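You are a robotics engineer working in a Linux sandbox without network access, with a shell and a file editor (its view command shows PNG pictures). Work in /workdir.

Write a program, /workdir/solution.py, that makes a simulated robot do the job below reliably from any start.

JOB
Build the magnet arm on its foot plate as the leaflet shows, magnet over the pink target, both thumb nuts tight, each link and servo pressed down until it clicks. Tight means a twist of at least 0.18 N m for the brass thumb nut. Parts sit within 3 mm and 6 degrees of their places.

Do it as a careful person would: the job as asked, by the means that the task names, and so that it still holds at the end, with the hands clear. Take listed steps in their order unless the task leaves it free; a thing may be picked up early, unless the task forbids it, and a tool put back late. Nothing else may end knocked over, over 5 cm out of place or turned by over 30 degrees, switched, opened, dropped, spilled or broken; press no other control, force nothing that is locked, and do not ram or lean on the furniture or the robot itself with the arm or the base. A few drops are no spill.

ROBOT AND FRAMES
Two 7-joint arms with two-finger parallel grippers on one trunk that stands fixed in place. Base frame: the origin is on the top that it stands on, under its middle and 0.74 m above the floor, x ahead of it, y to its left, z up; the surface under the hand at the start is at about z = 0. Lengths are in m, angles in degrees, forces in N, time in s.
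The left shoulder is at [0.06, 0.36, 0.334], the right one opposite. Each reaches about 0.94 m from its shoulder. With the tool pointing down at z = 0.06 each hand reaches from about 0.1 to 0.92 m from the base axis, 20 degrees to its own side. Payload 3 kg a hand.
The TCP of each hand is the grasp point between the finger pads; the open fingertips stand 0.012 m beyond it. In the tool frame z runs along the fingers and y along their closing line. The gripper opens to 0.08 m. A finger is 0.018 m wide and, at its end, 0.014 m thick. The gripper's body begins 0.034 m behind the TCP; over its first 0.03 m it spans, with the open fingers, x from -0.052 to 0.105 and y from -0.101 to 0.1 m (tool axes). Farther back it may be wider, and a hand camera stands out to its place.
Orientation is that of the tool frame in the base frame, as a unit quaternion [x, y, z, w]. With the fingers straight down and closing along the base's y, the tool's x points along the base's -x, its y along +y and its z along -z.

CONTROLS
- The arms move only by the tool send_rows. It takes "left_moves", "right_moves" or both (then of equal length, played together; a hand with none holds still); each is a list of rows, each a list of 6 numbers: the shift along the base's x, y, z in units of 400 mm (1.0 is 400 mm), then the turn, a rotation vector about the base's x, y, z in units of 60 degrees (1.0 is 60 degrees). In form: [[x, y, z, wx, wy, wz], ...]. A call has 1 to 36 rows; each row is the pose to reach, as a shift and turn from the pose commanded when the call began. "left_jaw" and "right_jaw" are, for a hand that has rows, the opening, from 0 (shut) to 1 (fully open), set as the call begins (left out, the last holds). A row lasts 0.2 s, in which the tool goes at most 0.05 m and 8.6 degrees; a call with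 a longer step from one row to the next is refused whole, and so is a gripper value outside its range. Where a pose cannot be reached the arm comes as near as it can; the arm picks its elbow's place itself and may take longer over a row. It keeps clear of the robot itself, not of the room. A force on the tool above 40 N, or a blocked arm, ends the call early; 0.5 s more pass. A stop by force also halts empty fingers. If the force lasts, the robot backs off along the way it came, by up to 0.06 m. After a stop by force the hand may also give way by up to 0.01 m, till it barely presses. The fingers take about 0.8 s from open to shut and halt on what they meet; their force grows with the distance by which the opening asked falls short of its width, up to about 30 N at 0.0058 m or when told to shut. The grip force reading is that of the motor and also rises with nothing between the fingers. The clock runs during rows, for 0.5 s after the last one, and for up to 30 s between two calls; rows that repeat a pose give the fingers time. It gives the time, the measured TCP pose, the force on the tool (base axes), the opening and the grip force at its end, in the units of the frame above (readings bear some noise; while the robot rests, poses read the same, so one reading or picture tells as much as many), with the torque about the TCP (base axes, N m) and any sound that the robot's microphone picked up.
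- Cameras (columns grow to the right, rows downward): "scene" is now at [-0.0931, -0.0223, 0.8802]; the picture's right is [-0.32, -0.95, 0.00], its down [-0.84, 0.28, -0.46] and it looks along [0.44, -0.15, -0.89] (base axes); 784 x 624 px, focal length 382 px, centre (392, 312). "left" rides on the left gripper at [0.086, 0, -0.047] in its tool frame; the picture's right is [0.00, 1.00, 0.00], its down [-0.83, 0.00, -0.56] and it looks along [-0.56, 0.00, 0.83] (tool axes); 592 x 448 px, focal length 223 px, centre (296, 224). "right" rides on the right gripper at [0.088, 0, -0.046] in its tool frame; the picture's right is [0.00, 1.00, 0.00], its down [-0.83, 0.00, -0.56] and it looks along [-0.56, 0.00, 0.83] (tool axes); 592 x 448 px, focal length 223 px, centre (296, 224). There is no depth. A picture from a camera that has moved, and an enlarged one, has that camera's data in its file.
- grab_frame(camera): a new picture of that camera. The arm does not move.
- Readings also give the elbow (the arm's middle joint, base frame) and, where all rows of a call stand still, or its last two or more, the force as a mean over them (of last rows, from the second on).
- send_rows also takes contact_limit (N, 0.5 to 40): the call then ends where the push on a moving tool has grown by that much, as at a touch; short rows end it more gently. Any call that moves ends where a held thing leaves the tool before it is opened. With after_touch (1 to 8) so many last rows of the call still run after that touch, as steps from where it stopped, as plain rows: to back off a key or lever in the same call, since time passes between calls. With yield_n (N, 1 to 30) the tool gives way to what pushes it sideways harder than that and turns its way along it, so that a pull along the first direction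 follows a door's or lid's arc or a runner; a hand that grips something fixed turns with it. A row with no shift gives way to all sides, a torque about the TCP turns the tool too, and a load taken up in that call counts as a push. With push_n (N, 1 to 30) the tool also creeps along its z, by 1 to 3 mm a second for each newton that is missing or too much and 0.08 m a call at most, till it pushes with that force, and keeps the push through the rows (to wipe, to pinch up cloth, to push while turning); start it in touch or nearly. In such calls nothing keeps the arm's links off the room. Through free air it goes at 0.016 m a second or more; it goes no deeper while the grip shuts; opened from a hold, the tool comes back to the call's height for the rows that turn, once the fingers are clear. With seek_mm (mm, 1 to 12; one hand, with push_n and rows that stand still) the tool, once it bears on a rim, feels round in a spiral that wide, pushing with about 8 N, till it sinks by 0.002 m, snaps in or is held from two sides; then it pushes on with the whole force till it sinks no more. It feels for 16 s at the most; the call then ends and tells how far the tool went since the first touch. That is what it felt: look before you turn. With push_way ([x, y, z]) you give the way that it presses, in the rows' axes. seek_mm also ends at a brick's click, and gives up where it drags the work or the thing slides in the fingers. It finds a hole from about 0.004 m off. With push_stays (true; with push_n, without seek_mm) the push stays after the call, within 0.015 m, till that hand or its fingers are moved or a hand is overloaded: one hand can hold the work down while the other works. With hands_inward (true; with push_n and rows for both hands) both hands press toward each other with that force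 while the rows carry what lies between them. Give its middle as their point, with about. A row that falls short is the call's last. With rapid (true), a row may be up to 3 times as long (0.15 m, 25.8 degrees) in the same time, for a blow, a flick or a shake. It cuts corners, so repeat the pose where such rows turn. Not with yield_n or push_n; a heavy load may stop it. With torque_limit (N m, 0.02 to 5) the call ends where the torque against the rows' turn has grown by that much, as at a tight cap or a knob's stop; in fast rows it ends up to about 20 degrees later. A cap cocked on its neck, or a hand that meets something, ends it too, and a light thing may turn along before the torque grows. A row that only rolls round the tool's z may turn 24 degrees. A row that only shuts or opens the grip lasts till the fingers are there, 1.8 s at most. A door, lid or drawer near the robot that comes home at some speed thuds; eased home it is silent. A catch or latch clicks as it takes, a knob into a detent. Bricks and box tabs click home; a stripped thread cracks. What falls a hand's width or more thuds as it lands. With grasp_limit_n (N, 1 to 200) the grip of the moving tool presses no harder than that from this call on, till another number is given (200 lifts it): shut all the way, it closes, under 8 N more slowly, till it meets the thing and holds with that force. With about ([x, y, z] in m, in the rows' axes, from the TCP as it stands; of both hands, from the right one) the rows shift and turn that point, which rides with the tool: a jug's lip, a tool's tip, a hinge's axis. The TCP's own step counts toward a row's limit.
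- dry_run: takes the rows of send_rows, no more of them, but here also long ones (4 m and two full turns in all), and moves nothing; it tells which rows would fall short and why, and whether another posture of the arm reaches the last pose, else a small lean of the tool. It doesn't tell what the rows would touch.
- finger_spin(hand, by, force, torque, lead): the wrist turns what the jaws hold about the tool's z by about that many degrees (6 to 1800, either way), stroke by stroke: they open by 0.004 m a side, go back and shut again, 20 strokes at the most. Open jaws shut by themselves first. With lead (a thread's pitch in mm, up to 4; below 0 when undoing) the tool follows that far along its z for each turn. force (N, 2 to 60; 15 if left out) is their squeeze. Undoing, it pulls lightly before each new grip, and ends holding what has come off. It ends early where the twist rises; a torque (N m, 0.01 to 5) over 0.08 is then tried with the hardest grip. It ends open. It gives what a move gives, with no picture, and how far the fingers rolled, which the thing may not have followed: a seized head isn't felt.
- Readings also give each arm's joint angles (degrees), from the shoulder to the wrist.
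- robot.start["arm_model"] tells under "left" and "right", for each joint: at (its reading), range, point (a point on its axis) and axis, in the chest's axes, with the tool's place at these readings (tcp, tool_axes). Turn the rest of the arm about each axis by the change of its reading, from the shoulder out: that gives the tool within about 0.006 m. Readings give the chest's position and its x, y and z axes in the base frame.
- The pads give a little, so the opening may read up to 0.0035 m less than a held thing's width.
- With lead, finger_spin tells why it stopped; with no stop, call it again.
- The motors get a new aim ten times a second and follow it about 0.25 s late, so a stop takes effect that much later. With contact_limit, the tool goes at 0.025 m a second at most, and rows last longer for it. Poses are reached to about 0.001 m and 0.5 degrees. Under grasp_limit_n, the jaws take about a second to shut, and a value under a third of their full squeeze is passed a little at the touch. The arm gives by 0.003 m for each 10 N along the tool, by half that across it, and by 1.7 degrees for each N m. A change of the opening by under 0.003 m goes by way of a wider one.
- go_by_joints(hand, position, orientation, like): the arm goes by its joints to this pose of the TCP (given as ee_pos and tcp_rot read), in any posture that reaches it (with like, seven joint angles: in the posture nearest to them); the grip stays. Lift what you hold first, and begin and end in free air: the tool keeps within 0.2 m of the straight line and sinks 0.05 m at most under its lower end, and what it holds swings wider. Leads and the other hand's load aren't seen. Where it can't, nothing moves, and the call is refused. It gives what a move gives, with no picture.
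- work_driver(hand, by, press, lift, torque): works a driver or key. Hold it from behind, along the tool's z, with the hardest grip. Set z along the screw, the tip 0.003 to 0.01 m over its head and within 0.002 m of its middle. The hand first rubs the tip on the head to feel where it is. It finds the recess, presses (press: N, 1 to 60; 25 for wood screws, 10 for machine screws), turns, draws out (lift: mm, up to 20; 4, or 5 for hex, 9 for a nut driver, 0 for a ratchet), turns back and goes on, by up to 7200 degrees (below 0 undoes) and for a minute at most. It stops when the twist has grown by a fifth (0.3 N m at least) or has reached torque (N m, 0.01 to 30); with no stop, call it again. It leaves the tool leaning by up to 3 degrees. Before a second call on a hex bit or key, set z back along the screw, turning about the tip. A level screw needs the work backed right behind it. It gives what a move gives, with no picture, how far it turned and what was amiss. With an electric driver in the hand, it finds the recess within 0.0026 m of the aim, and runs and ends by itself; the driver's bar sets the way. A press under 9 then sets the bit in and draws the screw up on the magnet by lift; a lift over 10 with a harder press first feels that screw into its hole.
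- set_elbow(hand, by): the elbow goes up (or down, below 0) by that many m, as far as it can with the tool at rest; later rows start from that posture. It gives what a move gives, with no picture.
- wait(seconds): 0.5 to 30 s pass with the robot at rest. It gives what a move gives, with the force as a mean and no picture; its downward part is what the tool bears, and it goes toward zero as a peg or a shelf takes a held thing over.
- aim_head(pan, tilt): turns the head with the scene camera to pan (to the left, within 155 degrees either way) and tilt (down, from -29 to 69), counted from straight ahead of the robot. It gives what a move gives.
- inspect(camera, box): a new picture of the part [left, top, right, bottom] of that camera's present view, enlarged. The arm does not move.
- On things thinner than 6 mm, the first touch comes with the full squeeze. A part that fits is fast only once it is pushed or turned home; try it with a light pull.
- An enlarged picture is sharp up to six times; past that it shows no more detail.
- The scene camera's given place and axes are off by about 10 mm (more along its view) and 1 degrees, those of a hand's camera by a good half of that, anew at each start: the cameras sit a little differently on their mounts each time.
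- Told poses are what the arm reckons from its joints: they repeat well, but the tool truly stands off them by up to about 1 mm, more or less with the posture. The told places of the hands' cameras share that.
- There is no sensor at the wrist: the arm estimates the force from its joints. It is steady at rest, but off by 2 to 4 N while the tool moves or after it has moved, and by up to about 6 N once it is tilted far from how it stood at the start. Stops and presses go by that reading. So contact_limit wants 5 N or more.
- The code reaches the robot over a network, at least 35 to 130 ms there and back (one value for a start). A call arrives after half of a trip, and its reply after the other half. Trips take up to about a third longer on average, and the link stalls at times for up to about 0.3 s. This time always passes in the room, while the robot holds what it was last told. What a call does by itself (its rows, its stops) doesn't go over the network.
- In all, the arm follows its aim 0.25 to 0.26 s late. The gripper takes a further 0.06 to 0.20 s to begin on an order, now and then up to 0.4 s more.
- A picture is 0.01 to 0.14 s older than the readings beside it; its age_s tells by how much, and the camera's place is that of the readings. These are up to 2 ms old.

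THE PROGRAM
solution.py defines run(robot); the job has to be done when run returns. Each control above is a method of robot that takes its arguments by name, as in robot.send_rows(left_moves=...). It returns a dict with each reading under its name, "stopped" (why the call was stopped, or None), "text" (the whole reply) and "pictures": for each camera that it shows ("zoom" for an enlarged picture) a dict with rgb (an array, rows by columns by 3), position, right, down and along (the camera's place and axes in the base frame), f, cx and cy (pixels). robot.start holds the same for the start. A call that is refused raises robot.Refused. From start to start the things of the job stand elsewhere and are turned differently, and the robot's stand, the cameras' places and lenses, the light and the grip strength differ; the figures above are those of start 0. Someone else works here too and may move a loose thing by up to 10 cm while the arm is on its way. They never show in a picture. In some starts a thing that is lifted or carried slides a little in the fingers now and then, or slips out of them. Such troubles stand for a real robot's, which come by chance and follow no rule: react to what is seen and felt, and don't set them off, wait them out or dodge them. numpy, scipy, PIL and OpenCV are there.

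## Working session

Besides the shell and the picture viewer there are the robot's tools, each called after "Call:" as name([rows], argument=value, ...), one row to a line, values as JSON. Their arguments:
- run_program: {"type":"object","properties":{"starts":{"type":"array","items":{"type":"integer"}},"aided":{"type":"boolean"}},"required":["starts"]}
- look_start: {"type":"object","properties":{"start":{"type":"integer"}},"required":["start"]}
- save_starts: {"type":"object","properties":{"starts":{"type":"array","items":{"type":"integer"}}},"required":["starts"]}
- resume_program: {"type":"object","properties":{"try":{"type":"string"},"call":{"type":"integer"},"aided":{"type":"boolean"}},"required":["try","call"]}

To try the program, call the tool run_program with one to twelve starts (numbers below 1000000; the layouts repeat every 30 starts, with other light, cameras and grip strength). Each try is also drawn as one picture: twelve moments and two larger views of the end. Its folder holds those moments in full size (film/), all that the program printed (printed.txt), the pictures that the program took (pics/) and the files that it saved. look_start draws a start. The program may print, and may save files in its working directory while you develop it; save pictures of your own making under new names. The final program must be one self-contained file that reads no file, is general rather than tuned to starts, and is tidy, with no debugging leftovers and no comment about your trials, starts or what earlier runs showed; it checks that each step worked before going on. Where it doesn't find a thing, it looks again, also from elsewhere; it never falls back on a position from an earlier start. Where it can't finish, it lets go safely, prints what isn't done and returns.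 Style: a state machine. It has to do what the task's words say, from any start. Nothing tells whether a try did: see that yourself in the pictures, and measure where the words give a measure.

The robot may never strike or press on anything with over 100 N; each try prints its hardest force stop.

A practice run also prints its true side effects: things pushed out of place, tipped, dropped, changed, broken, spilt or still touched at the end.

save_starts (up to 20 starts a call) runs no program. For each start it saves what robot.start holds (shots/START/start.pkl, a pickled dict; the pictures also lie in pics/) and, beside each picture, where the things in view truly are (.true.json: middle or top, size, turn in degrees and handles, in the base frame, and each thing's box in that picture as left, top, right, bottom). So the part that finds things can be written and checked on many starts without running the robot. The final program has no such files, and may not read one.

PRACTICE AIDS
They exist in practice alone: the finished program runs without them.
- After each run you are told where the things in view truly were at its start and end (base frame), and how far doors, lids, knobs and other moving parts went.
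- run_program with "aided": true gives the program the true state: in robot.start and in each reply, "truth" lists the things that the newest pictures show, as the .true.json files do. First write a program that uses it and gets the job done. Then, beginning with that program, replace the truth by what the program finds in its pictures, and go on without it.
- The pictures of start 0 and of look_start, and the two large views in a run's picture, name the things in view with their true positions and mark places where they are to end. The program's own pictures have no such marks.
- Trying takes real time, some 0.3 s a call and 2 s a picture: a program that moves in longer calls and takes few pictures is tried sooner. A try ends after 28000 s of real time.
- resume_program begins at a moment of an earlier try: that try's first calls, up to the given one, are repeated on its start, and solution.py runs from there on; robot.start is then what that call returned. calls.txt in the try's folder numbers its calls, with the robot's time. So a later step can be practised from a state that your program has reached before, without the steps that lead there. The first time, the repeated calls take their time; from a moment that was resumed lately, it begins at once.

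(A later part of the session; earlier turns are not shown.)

Call:
run_program(starts=[120,122,125,126,128,129,131,132,134,135,137,138], aided=true)

```text
start 120: the program ran to its end; ended at 1474 s after 1037 calls; force stops 0; side effects: none; picture: runs/035_start120/film.png
truly, at the start (base frame, m): base servo middle [0.303, -0.005, 0.024], turned -155.0 degrees; red magnet coil middle [0.402, 0.169, 0.027], turned -78.0 degrees; steel magnet core middle [0.319, -0.598, 0.047], turned 117.0 degrees; brass thumb nut middle [0.458, -0.259, 0.008], turned -107.0 degrees; brass thumb nut middle [0.2, 0.061, 0.008], turned -145.0 degrees; grey turntable middle [0.439, -0.006, 0.011], turned -75.0 degrees; shoulder servo middle [0.2, -0.079, 0.026], turned 124.0 degrees; red link middle [0.429, -0.339, 0.055], turned -128.0 degrees; elbow servo middle [0.203, -0.52, 0.021], turned 157.0 degrees; yellow link middle [0.238, -0.32, 0.018], turned -70.0 degrees; blue magnet bracket middle [0.355, -0.458, 0.006], turned -76.0 degrees; gear drive leaflet middle [0.593, 0.25, 0.133], turned -90.0 degrees; magnet arm leaflet middle [0.596, -0.276, 0.133], turned -89.0 degrees; drilled wood block middle [0.319, -0.598, 0.025], turned -63.0 degrees
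truly, at the end (base frame, m): base servo middle [0.355, -0.17, 0.037], turned 90.0 degrees; red magnet coil middle [0.355, -0.307, 0.227], turned 135.0 degrees; steel magnet core middle [0.362, -0.264, 0.017], turned -151.0 degrees; brass thumb nut middle [0.354, -0.213, 0.057], turned 126.0 degrees; brass thumb nut middle [0.354, -0.127, 0.057], turned -123.0 degrees; grey turntable middle [0.355, -0.17, 0.064], turned -90.0 degrees; shoulder servo middle [0.355, -0.17, 0.088], turned -90.0 degrees; red link middle [0.355, -0.17, 0.143], turned 90.0 degrees; elbow servo middle [0.355, -0.17, 0.207], turned -90.0 degrees; yellow link middle [0.354, -0.212, 0.225], turned -90.0 degrees; blue magnet bracket middle [0.354, -0.288, 0.237], turned -91.0 degrees; magnet arm leaflet middle [0.596, -0.276, 0.133], turned -89.0 degrees; drilled wood block middle [0.319, -0.598, 0.025], turned -63.0 degrees
base brass MOVE-red brass grey shoulder red elbow <swing> [431 the elbow servo slipped out of the right hand] elbow MOVE-yellow [465 something on the table has been moved] MOVE-yellow yellow TUG-blue blue red <hover> [634 the red magnet coil slipped out of the left hand] MOVE-red MOVE-red [680 the red magnet coil is not where it was] MOVE-red red steel steel <hover> [773 the steel magnet core slipped out of the right hand] TUG-steel [838 the steel magnet core is not where it was] [848 no hand can bring the steel magnet core to its seat] TUG-steel [916 the steel magnet core is not where it was] [978 no hand can bring the steel magnet core to its seat] [1037 no hand can bring the steel magnet core to its seat] | built 10 t 1470 calls 1037 cpu 771 mem 243

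start 122: the program ran to its end; ended at 898 s after 637 calls; force stops 0; side effects: none; picture: runs/035_start122/film.png
truly, at the start (base frame, m): base servo middle [0.361, 0.178, 0.024], turned 109.0 degrees; red magnet coil middle [0.229, 0.292, 0.027], turned 76.0 degrees; steel magnet core middle [0.334, -0.369, 0.047], turned 101.0 degrees; brass thumb nut middle [0.263, 0.046, 0.008], turned 85.0 degrees; brass thumb nut middle [0.166, 0.04, 0.008], turned -12.0 degrees; grey turntable middle [0.33, 0.287, 0.011], turned 115.0 degrees; shoulder servo middle [0.239, 0.219, 0.026], turned -46.0 degrees; red link middle [0.249, -0.02, 0.055], turned 25.0 degrees; elbow servo middle [0.19, -0.303, 0.021], turned -114.0 degrees; yellow link middle [0.434, -0.079, 0.018], turned -82.0 degrees; blue magnet bracket middle [0.305, -0.211, 0.006], turned -8.0 degrees; magnet arm leaflet middle [0.61, -0.048, 0.133], turned -91.0 degrees; drilled wood block middle [0.334, -0.369, 0.025], turned -79.0 degrees; gear drive leaflet middle [0.593, 0.45, 0.133], turned -90.0 degrees
truly, at the end (base frame, m): base servo middle [0.354, 0.029, 0.036], turned 90.0 degrees; red magnet coil middle [0.355, -0.108, 0.227], turned 18.0 degrees; steel magnet core middle [0.355, -0.107, 0.222], turned -91.0 degrees; brass thumb nut middle [0.354, -0.013, 0.057], turned 130.0 degrees; brass thumb nut middle [0.354, 0.073, 0.057], turned -149.0 degrees; grey turntable middle [0.354, 0.029, 0.064], turned 90.0 degrees; shoulder servo middle [0.354, 0.029, 0.088], turned 90.0 degrees; red link middle [0.354, 0.029, 0.143], turned 90.0 degrees; elbow servo middle [0.354, 0.029, 0.207], turned -90.0 degrees; yellow link middle [0.354, -0.012, 0.225], turned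 -90.0 degrees; blue magnet bracket middle [0.354, -0.089, 0.237], turned -90.0 degrees
The magnet arm is built.
base brass MOVE-red brass grey shoulder red elbow MOVE-yellow yellow blue red <swing> [535 the red magnet coil slipped out of the right hand] MOVE-red red steel steel | built 11 t 898 calls 637 cpu 149 mem 219

start 125: the program ran to its end; ended at 1193 s after 874 calls; force stops 0; side effects: none; picture: runs/035_start125/film.png
truly, at the start (base frame, m): base servo middle [0.25, 0.196, 0.024], turned 179.0 degrees; red magnet coil middle [0.071, 0.207, 0.027], turned 175.0 degrees; steel magnet core middle [0.338, -0.409, 0.047], turned 96.0 degrees; brass thumb nut middle [0.393, 0.115, 0.008], turned -30.0 degrees; brass thumb nut middle [0.155, 0.052, 0.008], turned -72.0 degrees; grey turntable middle [0.359, 0.032, 0.011], turned 141.0 degrees; shoulder servo middle [0.274, 0.056, 0.026], turned 138.0 degrees; red link middle [0.399, -0.302, 0.055], turned 129.0 degrees; elbow servo middle [0.471, -0.078, 0.021], turned 90.0 degrees; yellow link middle [0.155, -0.183, 0.018], turned -29.0 degrees; blue magnet bracket middle [0.468, -0.507, 0.006], turned -122.0 degrees; magnet arm leaflet middle [0.609, -0.092, 0.133], turned -89.0 degrees; drilled wood block middle [0.338, -0.409, 0.025], turned -84.0 degrees
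truly, at the end (base frame, m): base servo middle [0.354, -0.07, 0.037], turned -90.0 degrees; red magnet coil middle [0.354, -0.207, 0.227], turned -6.0 degrees; steel magnet core middle [0.354, -0.208, 0.222], turned 151.0 degrees; brass thumb nut middle [0.354, -0.027, 0.057], turned -9.0 degrees; brass thumb nut middle [0.354, -0.113, 0.057], turned 159.0 degrees; grey turntable middle [0.354, -0.07, 0.064], turned 90.0 degrees; shoulder servo middle [0.354, -0.07, 0.088], turned -90.0 degrees; red link middle [0.354, -0.07, 0.143], turned 90.0 degrees; elbow servo middle [0.354, -0.07, 0.207], turned 90.0 degrees; yellow link middle [0.354, -0.111, 0.225], turned -90.0 degrees; blue magnet bracket middle [0.354, -0.188, 0.237], turned -90.0 degrees
The magnet arm is built.
base brass brass MOVE-shoulder grey shoulder red elbow MOVE-yellow yellow blue red <climb> [544 the red magnet coil slipped out of the right hand] red steel steel steel steel <hover> [615 the steel magnet core slipped out of the right hand] TUG-steel TUG-steel MOVE-steel steel | built 11 t 1193 calls 874 cpu 277 mem 227

start 126: the program ran to its end; ended at 1260 s after 868 calls; force stops 0; side effects: none; picture: runs/035_start126/film.png
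truly, at the start (base frame, m): base servo middle [0.234, -0.031, 0.024], turned 173.0 degrees; red magnet coil middle [0.2, 0.212, 0.027], turned 178.0 degrees; steel magnet core middle [0.352, -0.286, 0.047], turned 89.0 degrees; brass thumb nut middle [0.454, 0.079, 0.008], turned -87.0 degrees; brass thumb nut middle [0.259, -0.19, 0.008], turned -113.0 degrees; grey turntable middle [0.354, 0.164, 0.011], turned 27.0 degrees; shoulder servo middle [0.404, 0.269, 0.026], turned -132.0 degrees; red link middle [0.201, -0.43, 0.055], turned 77.0 degrees; elbow servo middle [0.279, -0.299, 0.021], turned -135.0 degrees; yellow link middle [0.452, -0.075, 0.018], turned 101.0 degrees; blue magnet bracket middle [0.082, -0.201, 0.006], turned -49.0 degrees; magnet arm leaflet middle [0.605, -0.004, 0.133], turned -88.0 degrees; drilled wood block middle [0.352, -0.286, 0.025], turned -91.0 degrees
truly, at the end (base frame, m): base servo middle [0.354, 0.03, 0.037], turned -90.0 degrees; red magnet coil middle [0.354, 0.03, 0.258], turned 143.0 degrees; steel magnet core middle [0.352, -0.286, 0.047], turned 89.0 degrees; brass thumb nut middle [0.354, -0.013, 0.057], turned 119.0 degrees; brass thumb nut middle [0.354, 0.073, 0.057], turned -59.0 degrees; grey turntable middle [0.354, 0.03, 0.064], turned -90.0 degrees; shoulder servo middle [0.354, 0.03, 0.088], turned 90.0 degrees; red link middle [0.354, 0.03, 0.143], turned 90.0 degrees; elbow servo middle [0.354, 0.029, 0.207], turned -90.0 degrees; yellow link middle [0.354, -0.012, 0.225], turned -90.0 degrees; blue magnet bracket middle [0.354, -0.088, 0.237], turned -91.0 degrees; drilled wood block middle [0.352, -0.286, 0.025], turned -91.0 degrees
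base brass brass grey [311 the grey turntable is not where it was] grey shoulder TUG-red red elbow MOVE-yellow yellow blue red <swing> [552 the red magnet coil slipped out of the right hand] [713 the red magnet coil is not to be found] [868 the red magnet coil is not to be found] | built 9 t 1259 calls 868 cpu 220 mem 233

start 128: the program ran to its end; ended at 1298 s after 743 calls; force stops 0; side effects: none; picture: runs/035_start128/film.png
truly, at the start (base frame, m): base servo middle [0.162, -0.043, 0.024], turned -122.0 degrees; red magnet coil middle [0.317, 0.316, 0.027], turned -8.0 degrees; steel magnet core middle [0.213, -0.3, 0.047], turned 64.0 degrees; brass thumb nut middle [0.228, 0.131, 0.008], turned 146.0 degrees; brass thumb nut middle [0.228, 0.206, 0.008], turned 152.0 degrees; grey turntable middle [0.384, 0.327, 0.011], turned -65.0 degrees; shoulder servo middle [0.174, 0.051, 0.026], turned 0.0 degrees; red link middle [0.389, -0.203, 0.055], turned -173.0 degrees; elbow servo middle [0.311, -0.199, 0.021], turned -180.0 degrees; yellow link middle [0.258, -0.052, 0.018], turned -89.0 degrees; blue magnet bracket middle [0.448, -0.147, 0.006], turned 79.0 degrees; magnet arm leaflet middle [0.609, -0.015, 0.133], turned -90.0 degrees; drilled wood block middle [0.213, -0.3, 0.025], turned -116.0 degrees; gear drive leaflet middle [0.593, 0.45, 0.133], turned -90.0 degrees
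truly, at the end (base frame, m): base servo middle [0.354, 0.03, 0.036], turned 90.0 degrees; red magnet coil middle [0.317, 0.316, 0.027], turned -8.0 degrees; steel magnet core middle [0.213, -0.3, 0.047], turned 64.0 degrees; brass thumb nut middle [0.354, 0.073, 0.057], turned 159.0 degrees; brass thumb nut middle [0.354, -0.013, 0.057], turned 166.0 degrees; grey turntable middle [0.354, 0.03, 0.064], turned -90.0 degrees; shoulder servo middle [0.354, 0.03, 0.088], turned -90.0 degrees; red link middle [0.354, 0.03, 0.143], turned -90.0 degrees; elbow servo middle [0.361, 0.03, 0.207], turned -90.0 degrees; yellow link middle [0.258, -0.052, 0.018], turned -89.0 degrees; blue magnet bracket middle [0.448, -0.147, 0.006], turned 79.0 degrees; drilled wood block middle [0.213, -0.3, 0.025], turned -116.0 degrees
base <climb> [83 the base servo slipped out of the left hand] base brass brass <climb> [218 the brass thumb nut slipped out of the right hand] brass grey shoulder red elbow <hover> [414 the elbow servo slipped out of the left hand] [579 the elbow servo is not to be found] [743 the elbow servo is not to be found] | built 6 t 1297 calls 743 cpu 464 mem 230

start 129: the program ran to its end; ended at 953 s after 679 calls; force stops 0; side effects: none; picture: runs/035_start129/film.png
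truly, at the start (base frame, m): base servo middle [0.089, -0.142, 0.024], turned -56.0 degrees; red magnet coil middle [0.223, 0.038, 0.027], turned -1.0 degrees; steel magnet core middle [0.254, -0.483, 0.047], turned 84.0 degrees; brass thumb nut middle [0.129, 0.029, 0.008], turned 32.0 degrees; brass thumb nut middle [0.22, -0.29, 0.008], turned -145.0 degrees; grey turntable middle [0.446, -0.129, 0.011], turned 79.0 degrees; shoulder servo middle [0.244, -0.022, 0.026], turned -9.0 degrees; red link middle [0.517, -0.517, 0.055], turned 132.0 degrees; elbow servo middle [0.294, -0.399, 0.021], turned -24.0 degrees; yellow link middle [0.216, -0.203, 0.018], turned 149.0 degrees; blue magnet bracket middle [0.359, -0.68, 0.006], turned -75.0 degrees; magnet arm leaflet middle [0.608, -0.195, 0.133], turned -92.0 degrees; drilled wood block middle [0.254, -0.483, 0.025], turned -96.0 degrees; gear drive leaflet middle [0.593, 0.25, 0.133], turned -90.0 degrees
truly, at the end (base frame, m): base servo middle [0.354, -0.17, 0.037], turned -90.0 degrees; red magnet coil middle [0.354, -0.308, 0.227], turned 24.0 degrees; steel magnet core middle [0.354, -0.308, 0.222], turned 88.0 degrees; brass thumb nut middle [0.354, -0.213, 0.057], turned -129.0 degrees; brass thumb nut middle [0.354, -0.127, 0.057], turned -95.0 degrees; grey turntable middle [0.354, -0.17, 0.064], turned -90.0 degrees; shoulder servo middle [0.354, -0.17, 0.088], turned -90.0 degrees; red link middle [0.354, -0.171, 0.143], turned -90.0 degrees; elbow servo middle [0.354, -0.171, 0.207], turned 90.0 degrees; yellow link middle [0.354, -0.212, 0.225], turned -90.0 degrees; blue magnet bracket middle [0.354, -0.289, 0.237], turned -90.0 degrees
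The magnet arm is built.
base brass MOVE-brass brass grey shoulder red elbow yellow blue red <hover> [540 the red magnet coil slipped out of the left hand] TUG-red MOVE-red MOVE-red red steel steel | built 11 t 953 calls 679 cpu 200 mem 220

start 131: the program ran to its end; ended at 861 s after 611 calls; force stops 0; side effects: none; picture: runs/035_start131/film.png
truly, at the start (base frame, m): base servo middle [0.152, 0.03, 0.024], turned 3.0 degrees; red magnet coil middle [0.31, 0.026, 0.027], turned 52.0 degrees; steel magnet core middle [0.328, -0.52, 0.047], turned 74.0 degrees; brass thumb nut middle [0.309, -0.039, 0.008], turned -55.0 degrees; brass thumb nut middle [0.26, -0.217, 0.008], turned 119.0 degrees; grey turntable middle [0.186, -0.142, 0.011], turned -17.0 degrees; shoulder servo middle [0.08, 0.124, 0.026], turned -121.0 degrees; red link middle [0.465, -0.59, 0.055], turned -76.0 degrees; elbow servo middle [0.432, -0.295, 0.021], turned -146.0 degrees; yellow link middle [0.254, -0.423, 0.018], turned 20.0 degrees; blue magnet bracket middle [0.395, -0.424, 0.006], turned -103.0 degrees; drilled wood block middle [0.328, -0.52, 0.025], turned -106.0 degrees; magnet arm leaflet middle [0.595, -0.221, 0.133], turned -97.0 degrees; gear drive leaflet middle [0.593, 0.25, 0.133], turned -90.0 degrees
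truly, at the end (base frame, m): base servo middle [0.354, -0.169, 0.037], turned -90.0 degrees; red magnet coil middle [0.356, -0.306, 0.227], turned -69.0 degrees; steel magnet core middle [0.356, -0.306, 0.222], turned 150.0 degrees; brass thumb nut middle [0.354, -0.213, 0.057], turned -59.0 degrees; brass thumb nut middle [0.354, -0.127, 0.057], turned -37.0 degrees; grey turntable middle [0.354, -0.169, 0.064], turned 90.0 degrees; shoulder servo middle [0.354, -0.169, 0.088], turned 90.0 degrees; red link middle [0.354, -0.169, 0.143], turned 90.0 degrees; elbow servo middle [0.354, -0.17, 0.207], turned 90.0 degrees; yellow link middle [0.354, -0.211, 0.225], turned -90.0 degrees; blue magnet bracket middle [0.355, -0.287, 0.237], turned -89.0 degrees
The magnet arm is built.
base brass brass grey <swing> [300 the grey turntable slipped out of the left hand] grey shoulder <climb> [351 the shoulder servo slipped out of the right hand] shoulder red elbow MOVE-yellow yellow blue red <hover> [548 the red magnet coil slipped out of the left hand] red steel steel steel steel | built 11 t 861 calls 611 cpu 169 mem 220

start 132: the program ran to its end; ended at 803 s after 578 calls; force stops 0; side effects: none; picture: runs/035_start132/film.png
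truly, at the start (base frame, m): base servo middle [0.208, -0.021, 0.024], turned -74.0 degrees; red magnet coil middle [0.306, 0.149, 0.027], turned 173.0 degrees; steel magnet core middle [0.4, -0.355, 0.047], turned 72.0 degrees; brass thumb nut middle [0.451, 0.129, 0.008], turned 35.0 degrees; brass thumb nut middle [0.233, -0.231, 0.008], turned -168.0 degrees; grey turntable middle [0.074, 0.161, 0.011], turned -53.0 degrees; shoulder servo middle [0.246, 0.22, 0.026], turned -27.0 degrees; red link middle [0.114, -0.215, 0.055], turned -102.0 degrees; elbow servo middle [0.276, -0.305, 0.021], turned 97.0 degrees; yellow link middle [0.452, -0.18, 0.018], turned -112.0 degrees; blue magnet bracket middle [0.237, -0.155, 0.006], turned -114.0 degrees; magnet arm leaflet middle [0.609, -0.032, 0.133], turned -89.0 degrees; drilled wood block middle [0.4, -0.355, 0.025], turned -108.0 degrees
truly, at the end (base frame, m): base servo middle [0.354, 0.03, 0.037], turned -90.0 degrees; red magnet coil middle [0.354, -0.107, 0.227], turned -67.0 degrees; steel magnet core middle [0.354, -0.107, 0.222], turned -90.0 degrees; brass thumb nut middle [0.354, 0.073, 0.057], turned -119.0 degrees; brass thumb nut middle [0.354, -0.013, 0.057], turned 39.0 degrees; grey turntable middle [0.354, 0.03, 0.064], turned -90.0 degrees; shoulder servo middle [0.354, 0.03, 0.088], turned 90.0 degrees; red link middle [0.354, 0.03, 0.143], turned -90.0 degrees; elbow servo middle [0.354, 0.029, 0.207], turned 90.0 degrees; yellow link middle [0.354, -0.012, 0.225], turned -90.0 degrees; blue magnet bracket middle [0.354, -0.088, 0.237], turned -90.0 degrees
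The magnet arm is built.
base brass brass grey shoulder red elbow [395 the elbow servo is not where it was] elbow MOVE-yellow yellow blue red steel | built 11 t 803 calls 578 cpu 133 mem 221

start 134: the program ran to its end; ended at 1452 s after 1121 calls; force stops 0; side effects: none; picture: runs/035_start134/film.png
truly, at the start (base frame, m): base servo middle [0.205, 0.076, 0.024], turned -14.0 degrees; red magnet coil middle [0.444, 0.127, 0.027], turned 116.0 degrees; steel magnet core middle [0.406, -0.333, 0.047], turned 84.0 degrees; brass thumb nut middle [0.464, -0.155, 0.008], turned -171.0 degrees; brass thumb nut middle [0.408, -0.265, 0.008], turned 57.0 degrees; grey turntable middle [0.224, 0.244, 0.011], turned 149.0 degrees; shoulder servo middle [0.328, 0.183, 0.026], turned -168.0 degrees; red link middle [0.341, -0.417, 0.055], turned -82.0 degrees; elbow servo middle [0.233, -0.149, 0.021], turned 162.0 degrees; yellow link middle [0.142, -0.14, 0.018], turned -51.0 degrees; blue magnet bracket middle [0.28, -0.287, 0.006], turned -39.0 degrees; magnet arm leaflet middle [0.603, -0.088, 0.133], turned -90.0 degrees; drilled wood block middle [0.406, -0.333, 0.025], turned -96.0 degrees; gear drive leaflet middle [0.593, 0.4, 0.133], turned -90.0 degrees
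truly, at the end (base frame, m): base servo middle [0.355, -0.02, 0.037], turned 90.0 degrees; red magnet coil middle [0.355, -0.157, 0.227], turned -4.0 degrees; steel magnet core middle [0.41, -0.286, 0.032], turned 143.0 degrees; brass thumb nut middle [0.354, -0.063, 0.057], turned 163.0 degrees; grey turntable middle [0.355, -0.02, 0.064], turned 90.0 degrees; shoulder servo middle [0.355, -0.02, 0.088], turned -90.0 degrees; red link middle [0.355, -0.02, 0.143], turned 90.0 degrees; elbow servo middle [0.355, -0.02, 0.207], turned 89.0 degrees; yellow link middle [0.355, -0.061, 0.225], turned -90.0 degrees; blue magnet bracket middle [0.354, -0.138, 0.237], turned -90.0 degrees; red thumb nut middle [0.224, 0.391, 0.081], turned -90.0 degrees; blue bridge middle [0.224, 0.41, 0.052], turned -90.0 degrees; stripped brown gear middle [0.224, 0.429, 0.047], turned -90.0 degrees; black output gear middle [0.224, 0.391, 0.048], turned -90.0 degrees; new white gear middle [0.214, 0.55, 0.017], turned 90.0 degrees
base brass MOVE-brass brass <swing> [221 the brass thumb nut slipped out of the right hand] TUG-brass TUG-brass MOVE-brass brass grey shoulder red elbow yellow blue red steel <swing> [589 the steel magnet core slipped out of the right hand] [855 the steel magnet core is not to be found] [1121 the steel magnet core is not to be found] | built 10 t 1445 calls 1121 cpu 435 mem 231

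start 135: the program ran to its end; ended at 868 s after 588 calls; force stops 0; side effects: none; picture: runs/035_start135/film.png
truly, at the start (base frame, m): base servo middle [0.175, 0.122, 0.024], turned -57.0 degrees; red magnet coil middle [0.362, 0.194, 0.027], turned 13.0 degrees; steel magnet core middle [0.324, -0.385, 0.047], turned 61.0 degrees; brass thumb nut middle [0.469, 0.193, 0.008], turned 63.0 degrees; brass thumb nut middle [0.202, -0.211, 0.008], turned -40.0 degrees; grey turntable middle [0.191, 0.306, 0.011], turned 4.0 degrees; shoulder servo middle [0.31, 0.291, 0.026], turned 29.0 degrees; red link middle [0.412, -0.263, 0.055], turned -82.0 degrees; elbow servo middle [0.443, -0.141, 0.021], turned -143.0 degrees; yellow link middle [0.174, -0.004, 0.018], turned 22.0 degrees; blue magnet bracket middle [0.092, -0.199, 0.006], turned -102.0 degrees; magnet arm leaflet middle [0.59, -0.059, 0.133], turned -88.0 degrees; drilled wood block middle [0.324, -0.385, 0.025], turned -119.0 degrees
truly, at the end (base frame, m): base servo middle [0.354, 0.03, 0.037], turned -90.0 degrees; red magnet coil middle [0.362, 0.194, 0.027], turned 13.0 degrees; steel magnet core middle [0.324, -0.385, 0.047], turned 61.0 degrees; brass thumb nut middle [0.354, 0.073, 0.057], turned 111.0 degrees; brass thumb nut middle [0.354, -0.013, 0.057], turned -20.0 degrees; grey turntable middle [0.354, 0.03, 0.064], turned 91.0 degrees; shoulder servo middle [0.354, 0.03, 0.088], turned -89.0 degrees; red link middle [0.354, 0.03, 0.143], turned -89.0 degrees; elbow servo middle [0.354, 0.029, 0.207], turned -89.0 degrees; yellow link middle [0.355, -0.012, 0.225], turned -89.0 degrees; blue magnet bracket middle [0.173, -0.57, 0.015], turned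 -1.0 degrees; drilled wood block middle [0.324, -0.385, 0.025], turned -119.0 degrees; magnet arm leaflet middle [0.59, -0.059, 0.133], turned -88.0 degrees
base [73 the base servo is not where it was] base brass brass grey shoulder red elbow <hover> [402 the elbow servo slipped out of the right hand] elbow yellow <swing> [444 the yellow link slipped out of the right hand] TUG-yellow [458 something on the table has been moved] TUG-yellow MOVE-yellow yellow blue <hover> [547 the blue magnet bracket slipped out of the left hand] [573 no hand can bring the blue magnet bracket to its seat] [576 no hand can bring the blue magnet bracket to its seat] [579 no hand can bring the blue magnet bracket to its seat] [582 no hand can bring the blue magnet bracket to its seat] [585 no hand can bring the blue magnet bracket to its seat] [588 no hand can bring the blue magnet bracket to its seat] | built 8 t 825 calls 588 cpu 228 mem 230

start 137: the program ran to its end; ended at 1056 s after 766 calls; force stops 0; side effects: none; picture: runs/035_start137/film.png
truly, at the start (base frame, m): base servo middle [0.123, 0.103, 0.024], turned -141.0 degrees; red magnet coil middle [0.421, 0.362, 0.027], turned 77.0 degrees; steel magnet core middle [0.313, -0.386, 0.047], turned 123.0 degrees; brass thumb nut middle [0.247, 0.187, 0.008], turned -112.0 degrees; brass thumb nut middle [0.272, 0.129, 0.008], turned -110.0 degrees; grey turntable middle [0.452, 0.103, 0.011], turned -78.0 degrees; shoulder servo middle [0.366, 0.219, 0.026], turned 147.0 degrees; red link middle [0.16, -0.084, 0.055], turned 164.0 degrees; elbow servo middle [0.164, -0.237, 0.021], turned -112.0 degrees; yellow link middle [0.195, -0.015, 0.018], turned 7.0 degrees; blue magnet bracket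 middle [0.455, -0.247, 0.006], turned -91.0 degrees; magnet arm leaflet middle [0.603, -0.032, 0.133], turned -90.0 degrees; drilled wood block middle [0.313, -0.386, 0.025], turned -57.0 degrees; gear drive leaflet middle [0.593, 0.45, 0.133], turned -90.0 degrees
truly, at the end (base frame, m): base servo middle [0.354, 0.031, 0.036], turned 90.0 degrees; red magnet coil middle [0.356, -0.108, 0.227], turned -44.0 degrees; steel magnet core middle [0.357, -0.108, 0.222], turned 152.0 degrees; brass thumb nut middle [0.354, -0.013, 0.057], turned 109.0 degrees; brass thumb nut middle [0.354, 0.073, 0.057], turned 113.0 degrees; grey turntable middle [0.354, 0.031, 0.064], turned 90.0 degrees; shoulder servo middle [0.354, 0.031, 0.088], turned 90.0 degrees; red link middle [0.354, 0.03, 0.143], turned 90.0 degrees; yellow link middle [0.355, -0.011, 0.225], turned -90.0 degrees; blue magnet bracket middle [0.356, -0.087, 0.237], turned -88.0 degrees; drilled wood block middle [0.313, -0.386, 0.025], turned -57.0 degrees; magnet arm leaflet middle [0.603, -0.032, 0.133], turned -90.0 degrees
base brass brass [186 the brass thumb nut is not where it was] brass grey shoulder red <climb> [362 the red link slipped out of the left hand] red elbow yellow blue red steel steel <swing> [538 the steel magnet core slipped out of the left hand] TUG-steel MOVE-steel steel [621 the steel magnet core does not sit in its seat] TUG-steel [662 the steel magnet core is not where it was] steel [717 the steel magnet core does not sit in its seat] TUG-steel [766 the steel magnet core is not where it was] | built 10 t 1055 calls 766 cpu 224 mem 235

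start 138: the program ran to its end; ended at 933 s after 654 calls; force stops 0; side effects: none; picture: runs/035_start138/film.png
truly, at the start (base frame, m): base servo middle [0.094, -0.026, 0.024], turned -103.0 degrees; red magnet coil middle [0.27, 0.13, 0.027], turned 45.0 degrees; steel magnet core middle [0.273, -0.28, 0.047], turned 86.0 degrees; brass thumb nut middle [0.44, -0.118, 0.008], turned -121.0 degrees; brass thumb nut middle [0.446, -0.033, 0.008], turned -78.0 degrees; grey turntable middle [0.418, 0.24, 0.011], turned 139.0 degrees; shoulder servo middle [0.181, 0.272, 0.026], turned 156.0 degrees; red link middle [0.127, -0.198, 0.055], turned 169.0 degrees; elbow servo middle [0.368, -0.241, 0.021], turned -56.0 degrees; yellow link middle [0.248, -0.179, 0.018], turned 174.0 degrees; blue magnet bracket middle [0.197, -0.031, 0.006], turned -80.0 degrees; magnet arm leaflet middle [0.602, -0.001, 0.133], turned -89.0 degrees; drilled wood block middle [0.273, -0.28, 0.025], turned -94.0 degrees; gear drive leaflet middle [0.593, 0.45, 0.133], turned -90.0 degrees
truly, at the end (base frame, m): base servo middle [0.354, 0.029, 0.036], turned 90.0 degrees; red magnet coil middle [0.355, -0.108, 0.227], turned 165.0 degrees; steel magnet core middle [0.355, -0.107, 0.222], turned -150.0 degrees; brass thumb nut middle [0.354, -0.013, 0.057], turned -122.0 degrees; brass thumb nut middle [0.354, 0.073, 0.057], turned -75.0 degrees; grey turntable middle [0.354, 0.029, 0.064], turned -90.0 degrees; shoulder servo middle [0.354, 0.029, 0.088], turned 90.0 degrees; red link middle [0.354, 0.029, 0.143], turned -90.0 degrees; elbow servo middle [0.354, 0.029, 0.207], turned -90.0 degrees; yellow link middle [0.355, -0.012, 0.225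], turned -90.0 degrees; blue magnet bracket middle [0.355, -0.089, 0.237], turned -90.0 degrees
The magnet arm is built.
base [75 the base servo is not where it was] base [97 the base servo slipped out of the left hand] base <hover> [122 the base servo slipped out of the right hand] base brass brass <swing> [274 the brass thumb nut slipped out of the right hand] brass grey shoulder red elbow yellow blue red <climb> [568 the red magnet coil slipped out of the right hand] red steel steel steel | built 11 t 933 calls 654 cpu 160 mem 227
```

```bash
cd /workdir; wc -l src/*; ls; ls dev; ls -d try* runs* 2>/dev/null | tail -5
```

```text
     7 src/0_doc.txt
   113 src/a_geometry.py
   107 src/b_kinematics.py
   181 src/c_shapes.py
   346 src/d_parts.py
   178 src/e_fitting.py
    69 src/f_body.py
   206 src/g_rig.py
   297 src/h_space.py
   166 src/i_finding.py
   262 src/j_scene.py
   263 src/k_planner.py
   626 src/l_job.py
  2821 total
dev
pics
runs
shots
solution.py
src
src_old
start0
_a.py
a.py
ba.py
bound.pkl
build.py
calls.py
cams.pkl
core.py
data.py
dbg.py
dims.pkl
e1.py
e2.py
e3.py
e4.py
e4a.py
e5.py
ed.py
f1.py
f2.py
f3.py
f4.py
f5.py
final.py
g1.py
kin.py
lay.py
lg.sh
m1.py
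m2.py
m3.py
mc.py
meas.pkl
mk.sh
mk2.sh
models.py
mont.py
n1.py
n2.py
n3.py
ov.py
p1.py
p2.py
p3.py
p4.py
p5.py
p6.py
q1.py
q2.py
q3.py
q4.py
q5.py
r1.py
r2.py
r3.py
r4.py
r5.py
rep.py
resumes.txt
show.py
t1.py
t2.py
t3.py
t4.py
t5.py
t6.py
t7.py
t8.py
t9.py
ty.pkl
vis.py
x1.py
x2.py
x3.py
x4.py
xlib.py
xlib2.py
runs
```

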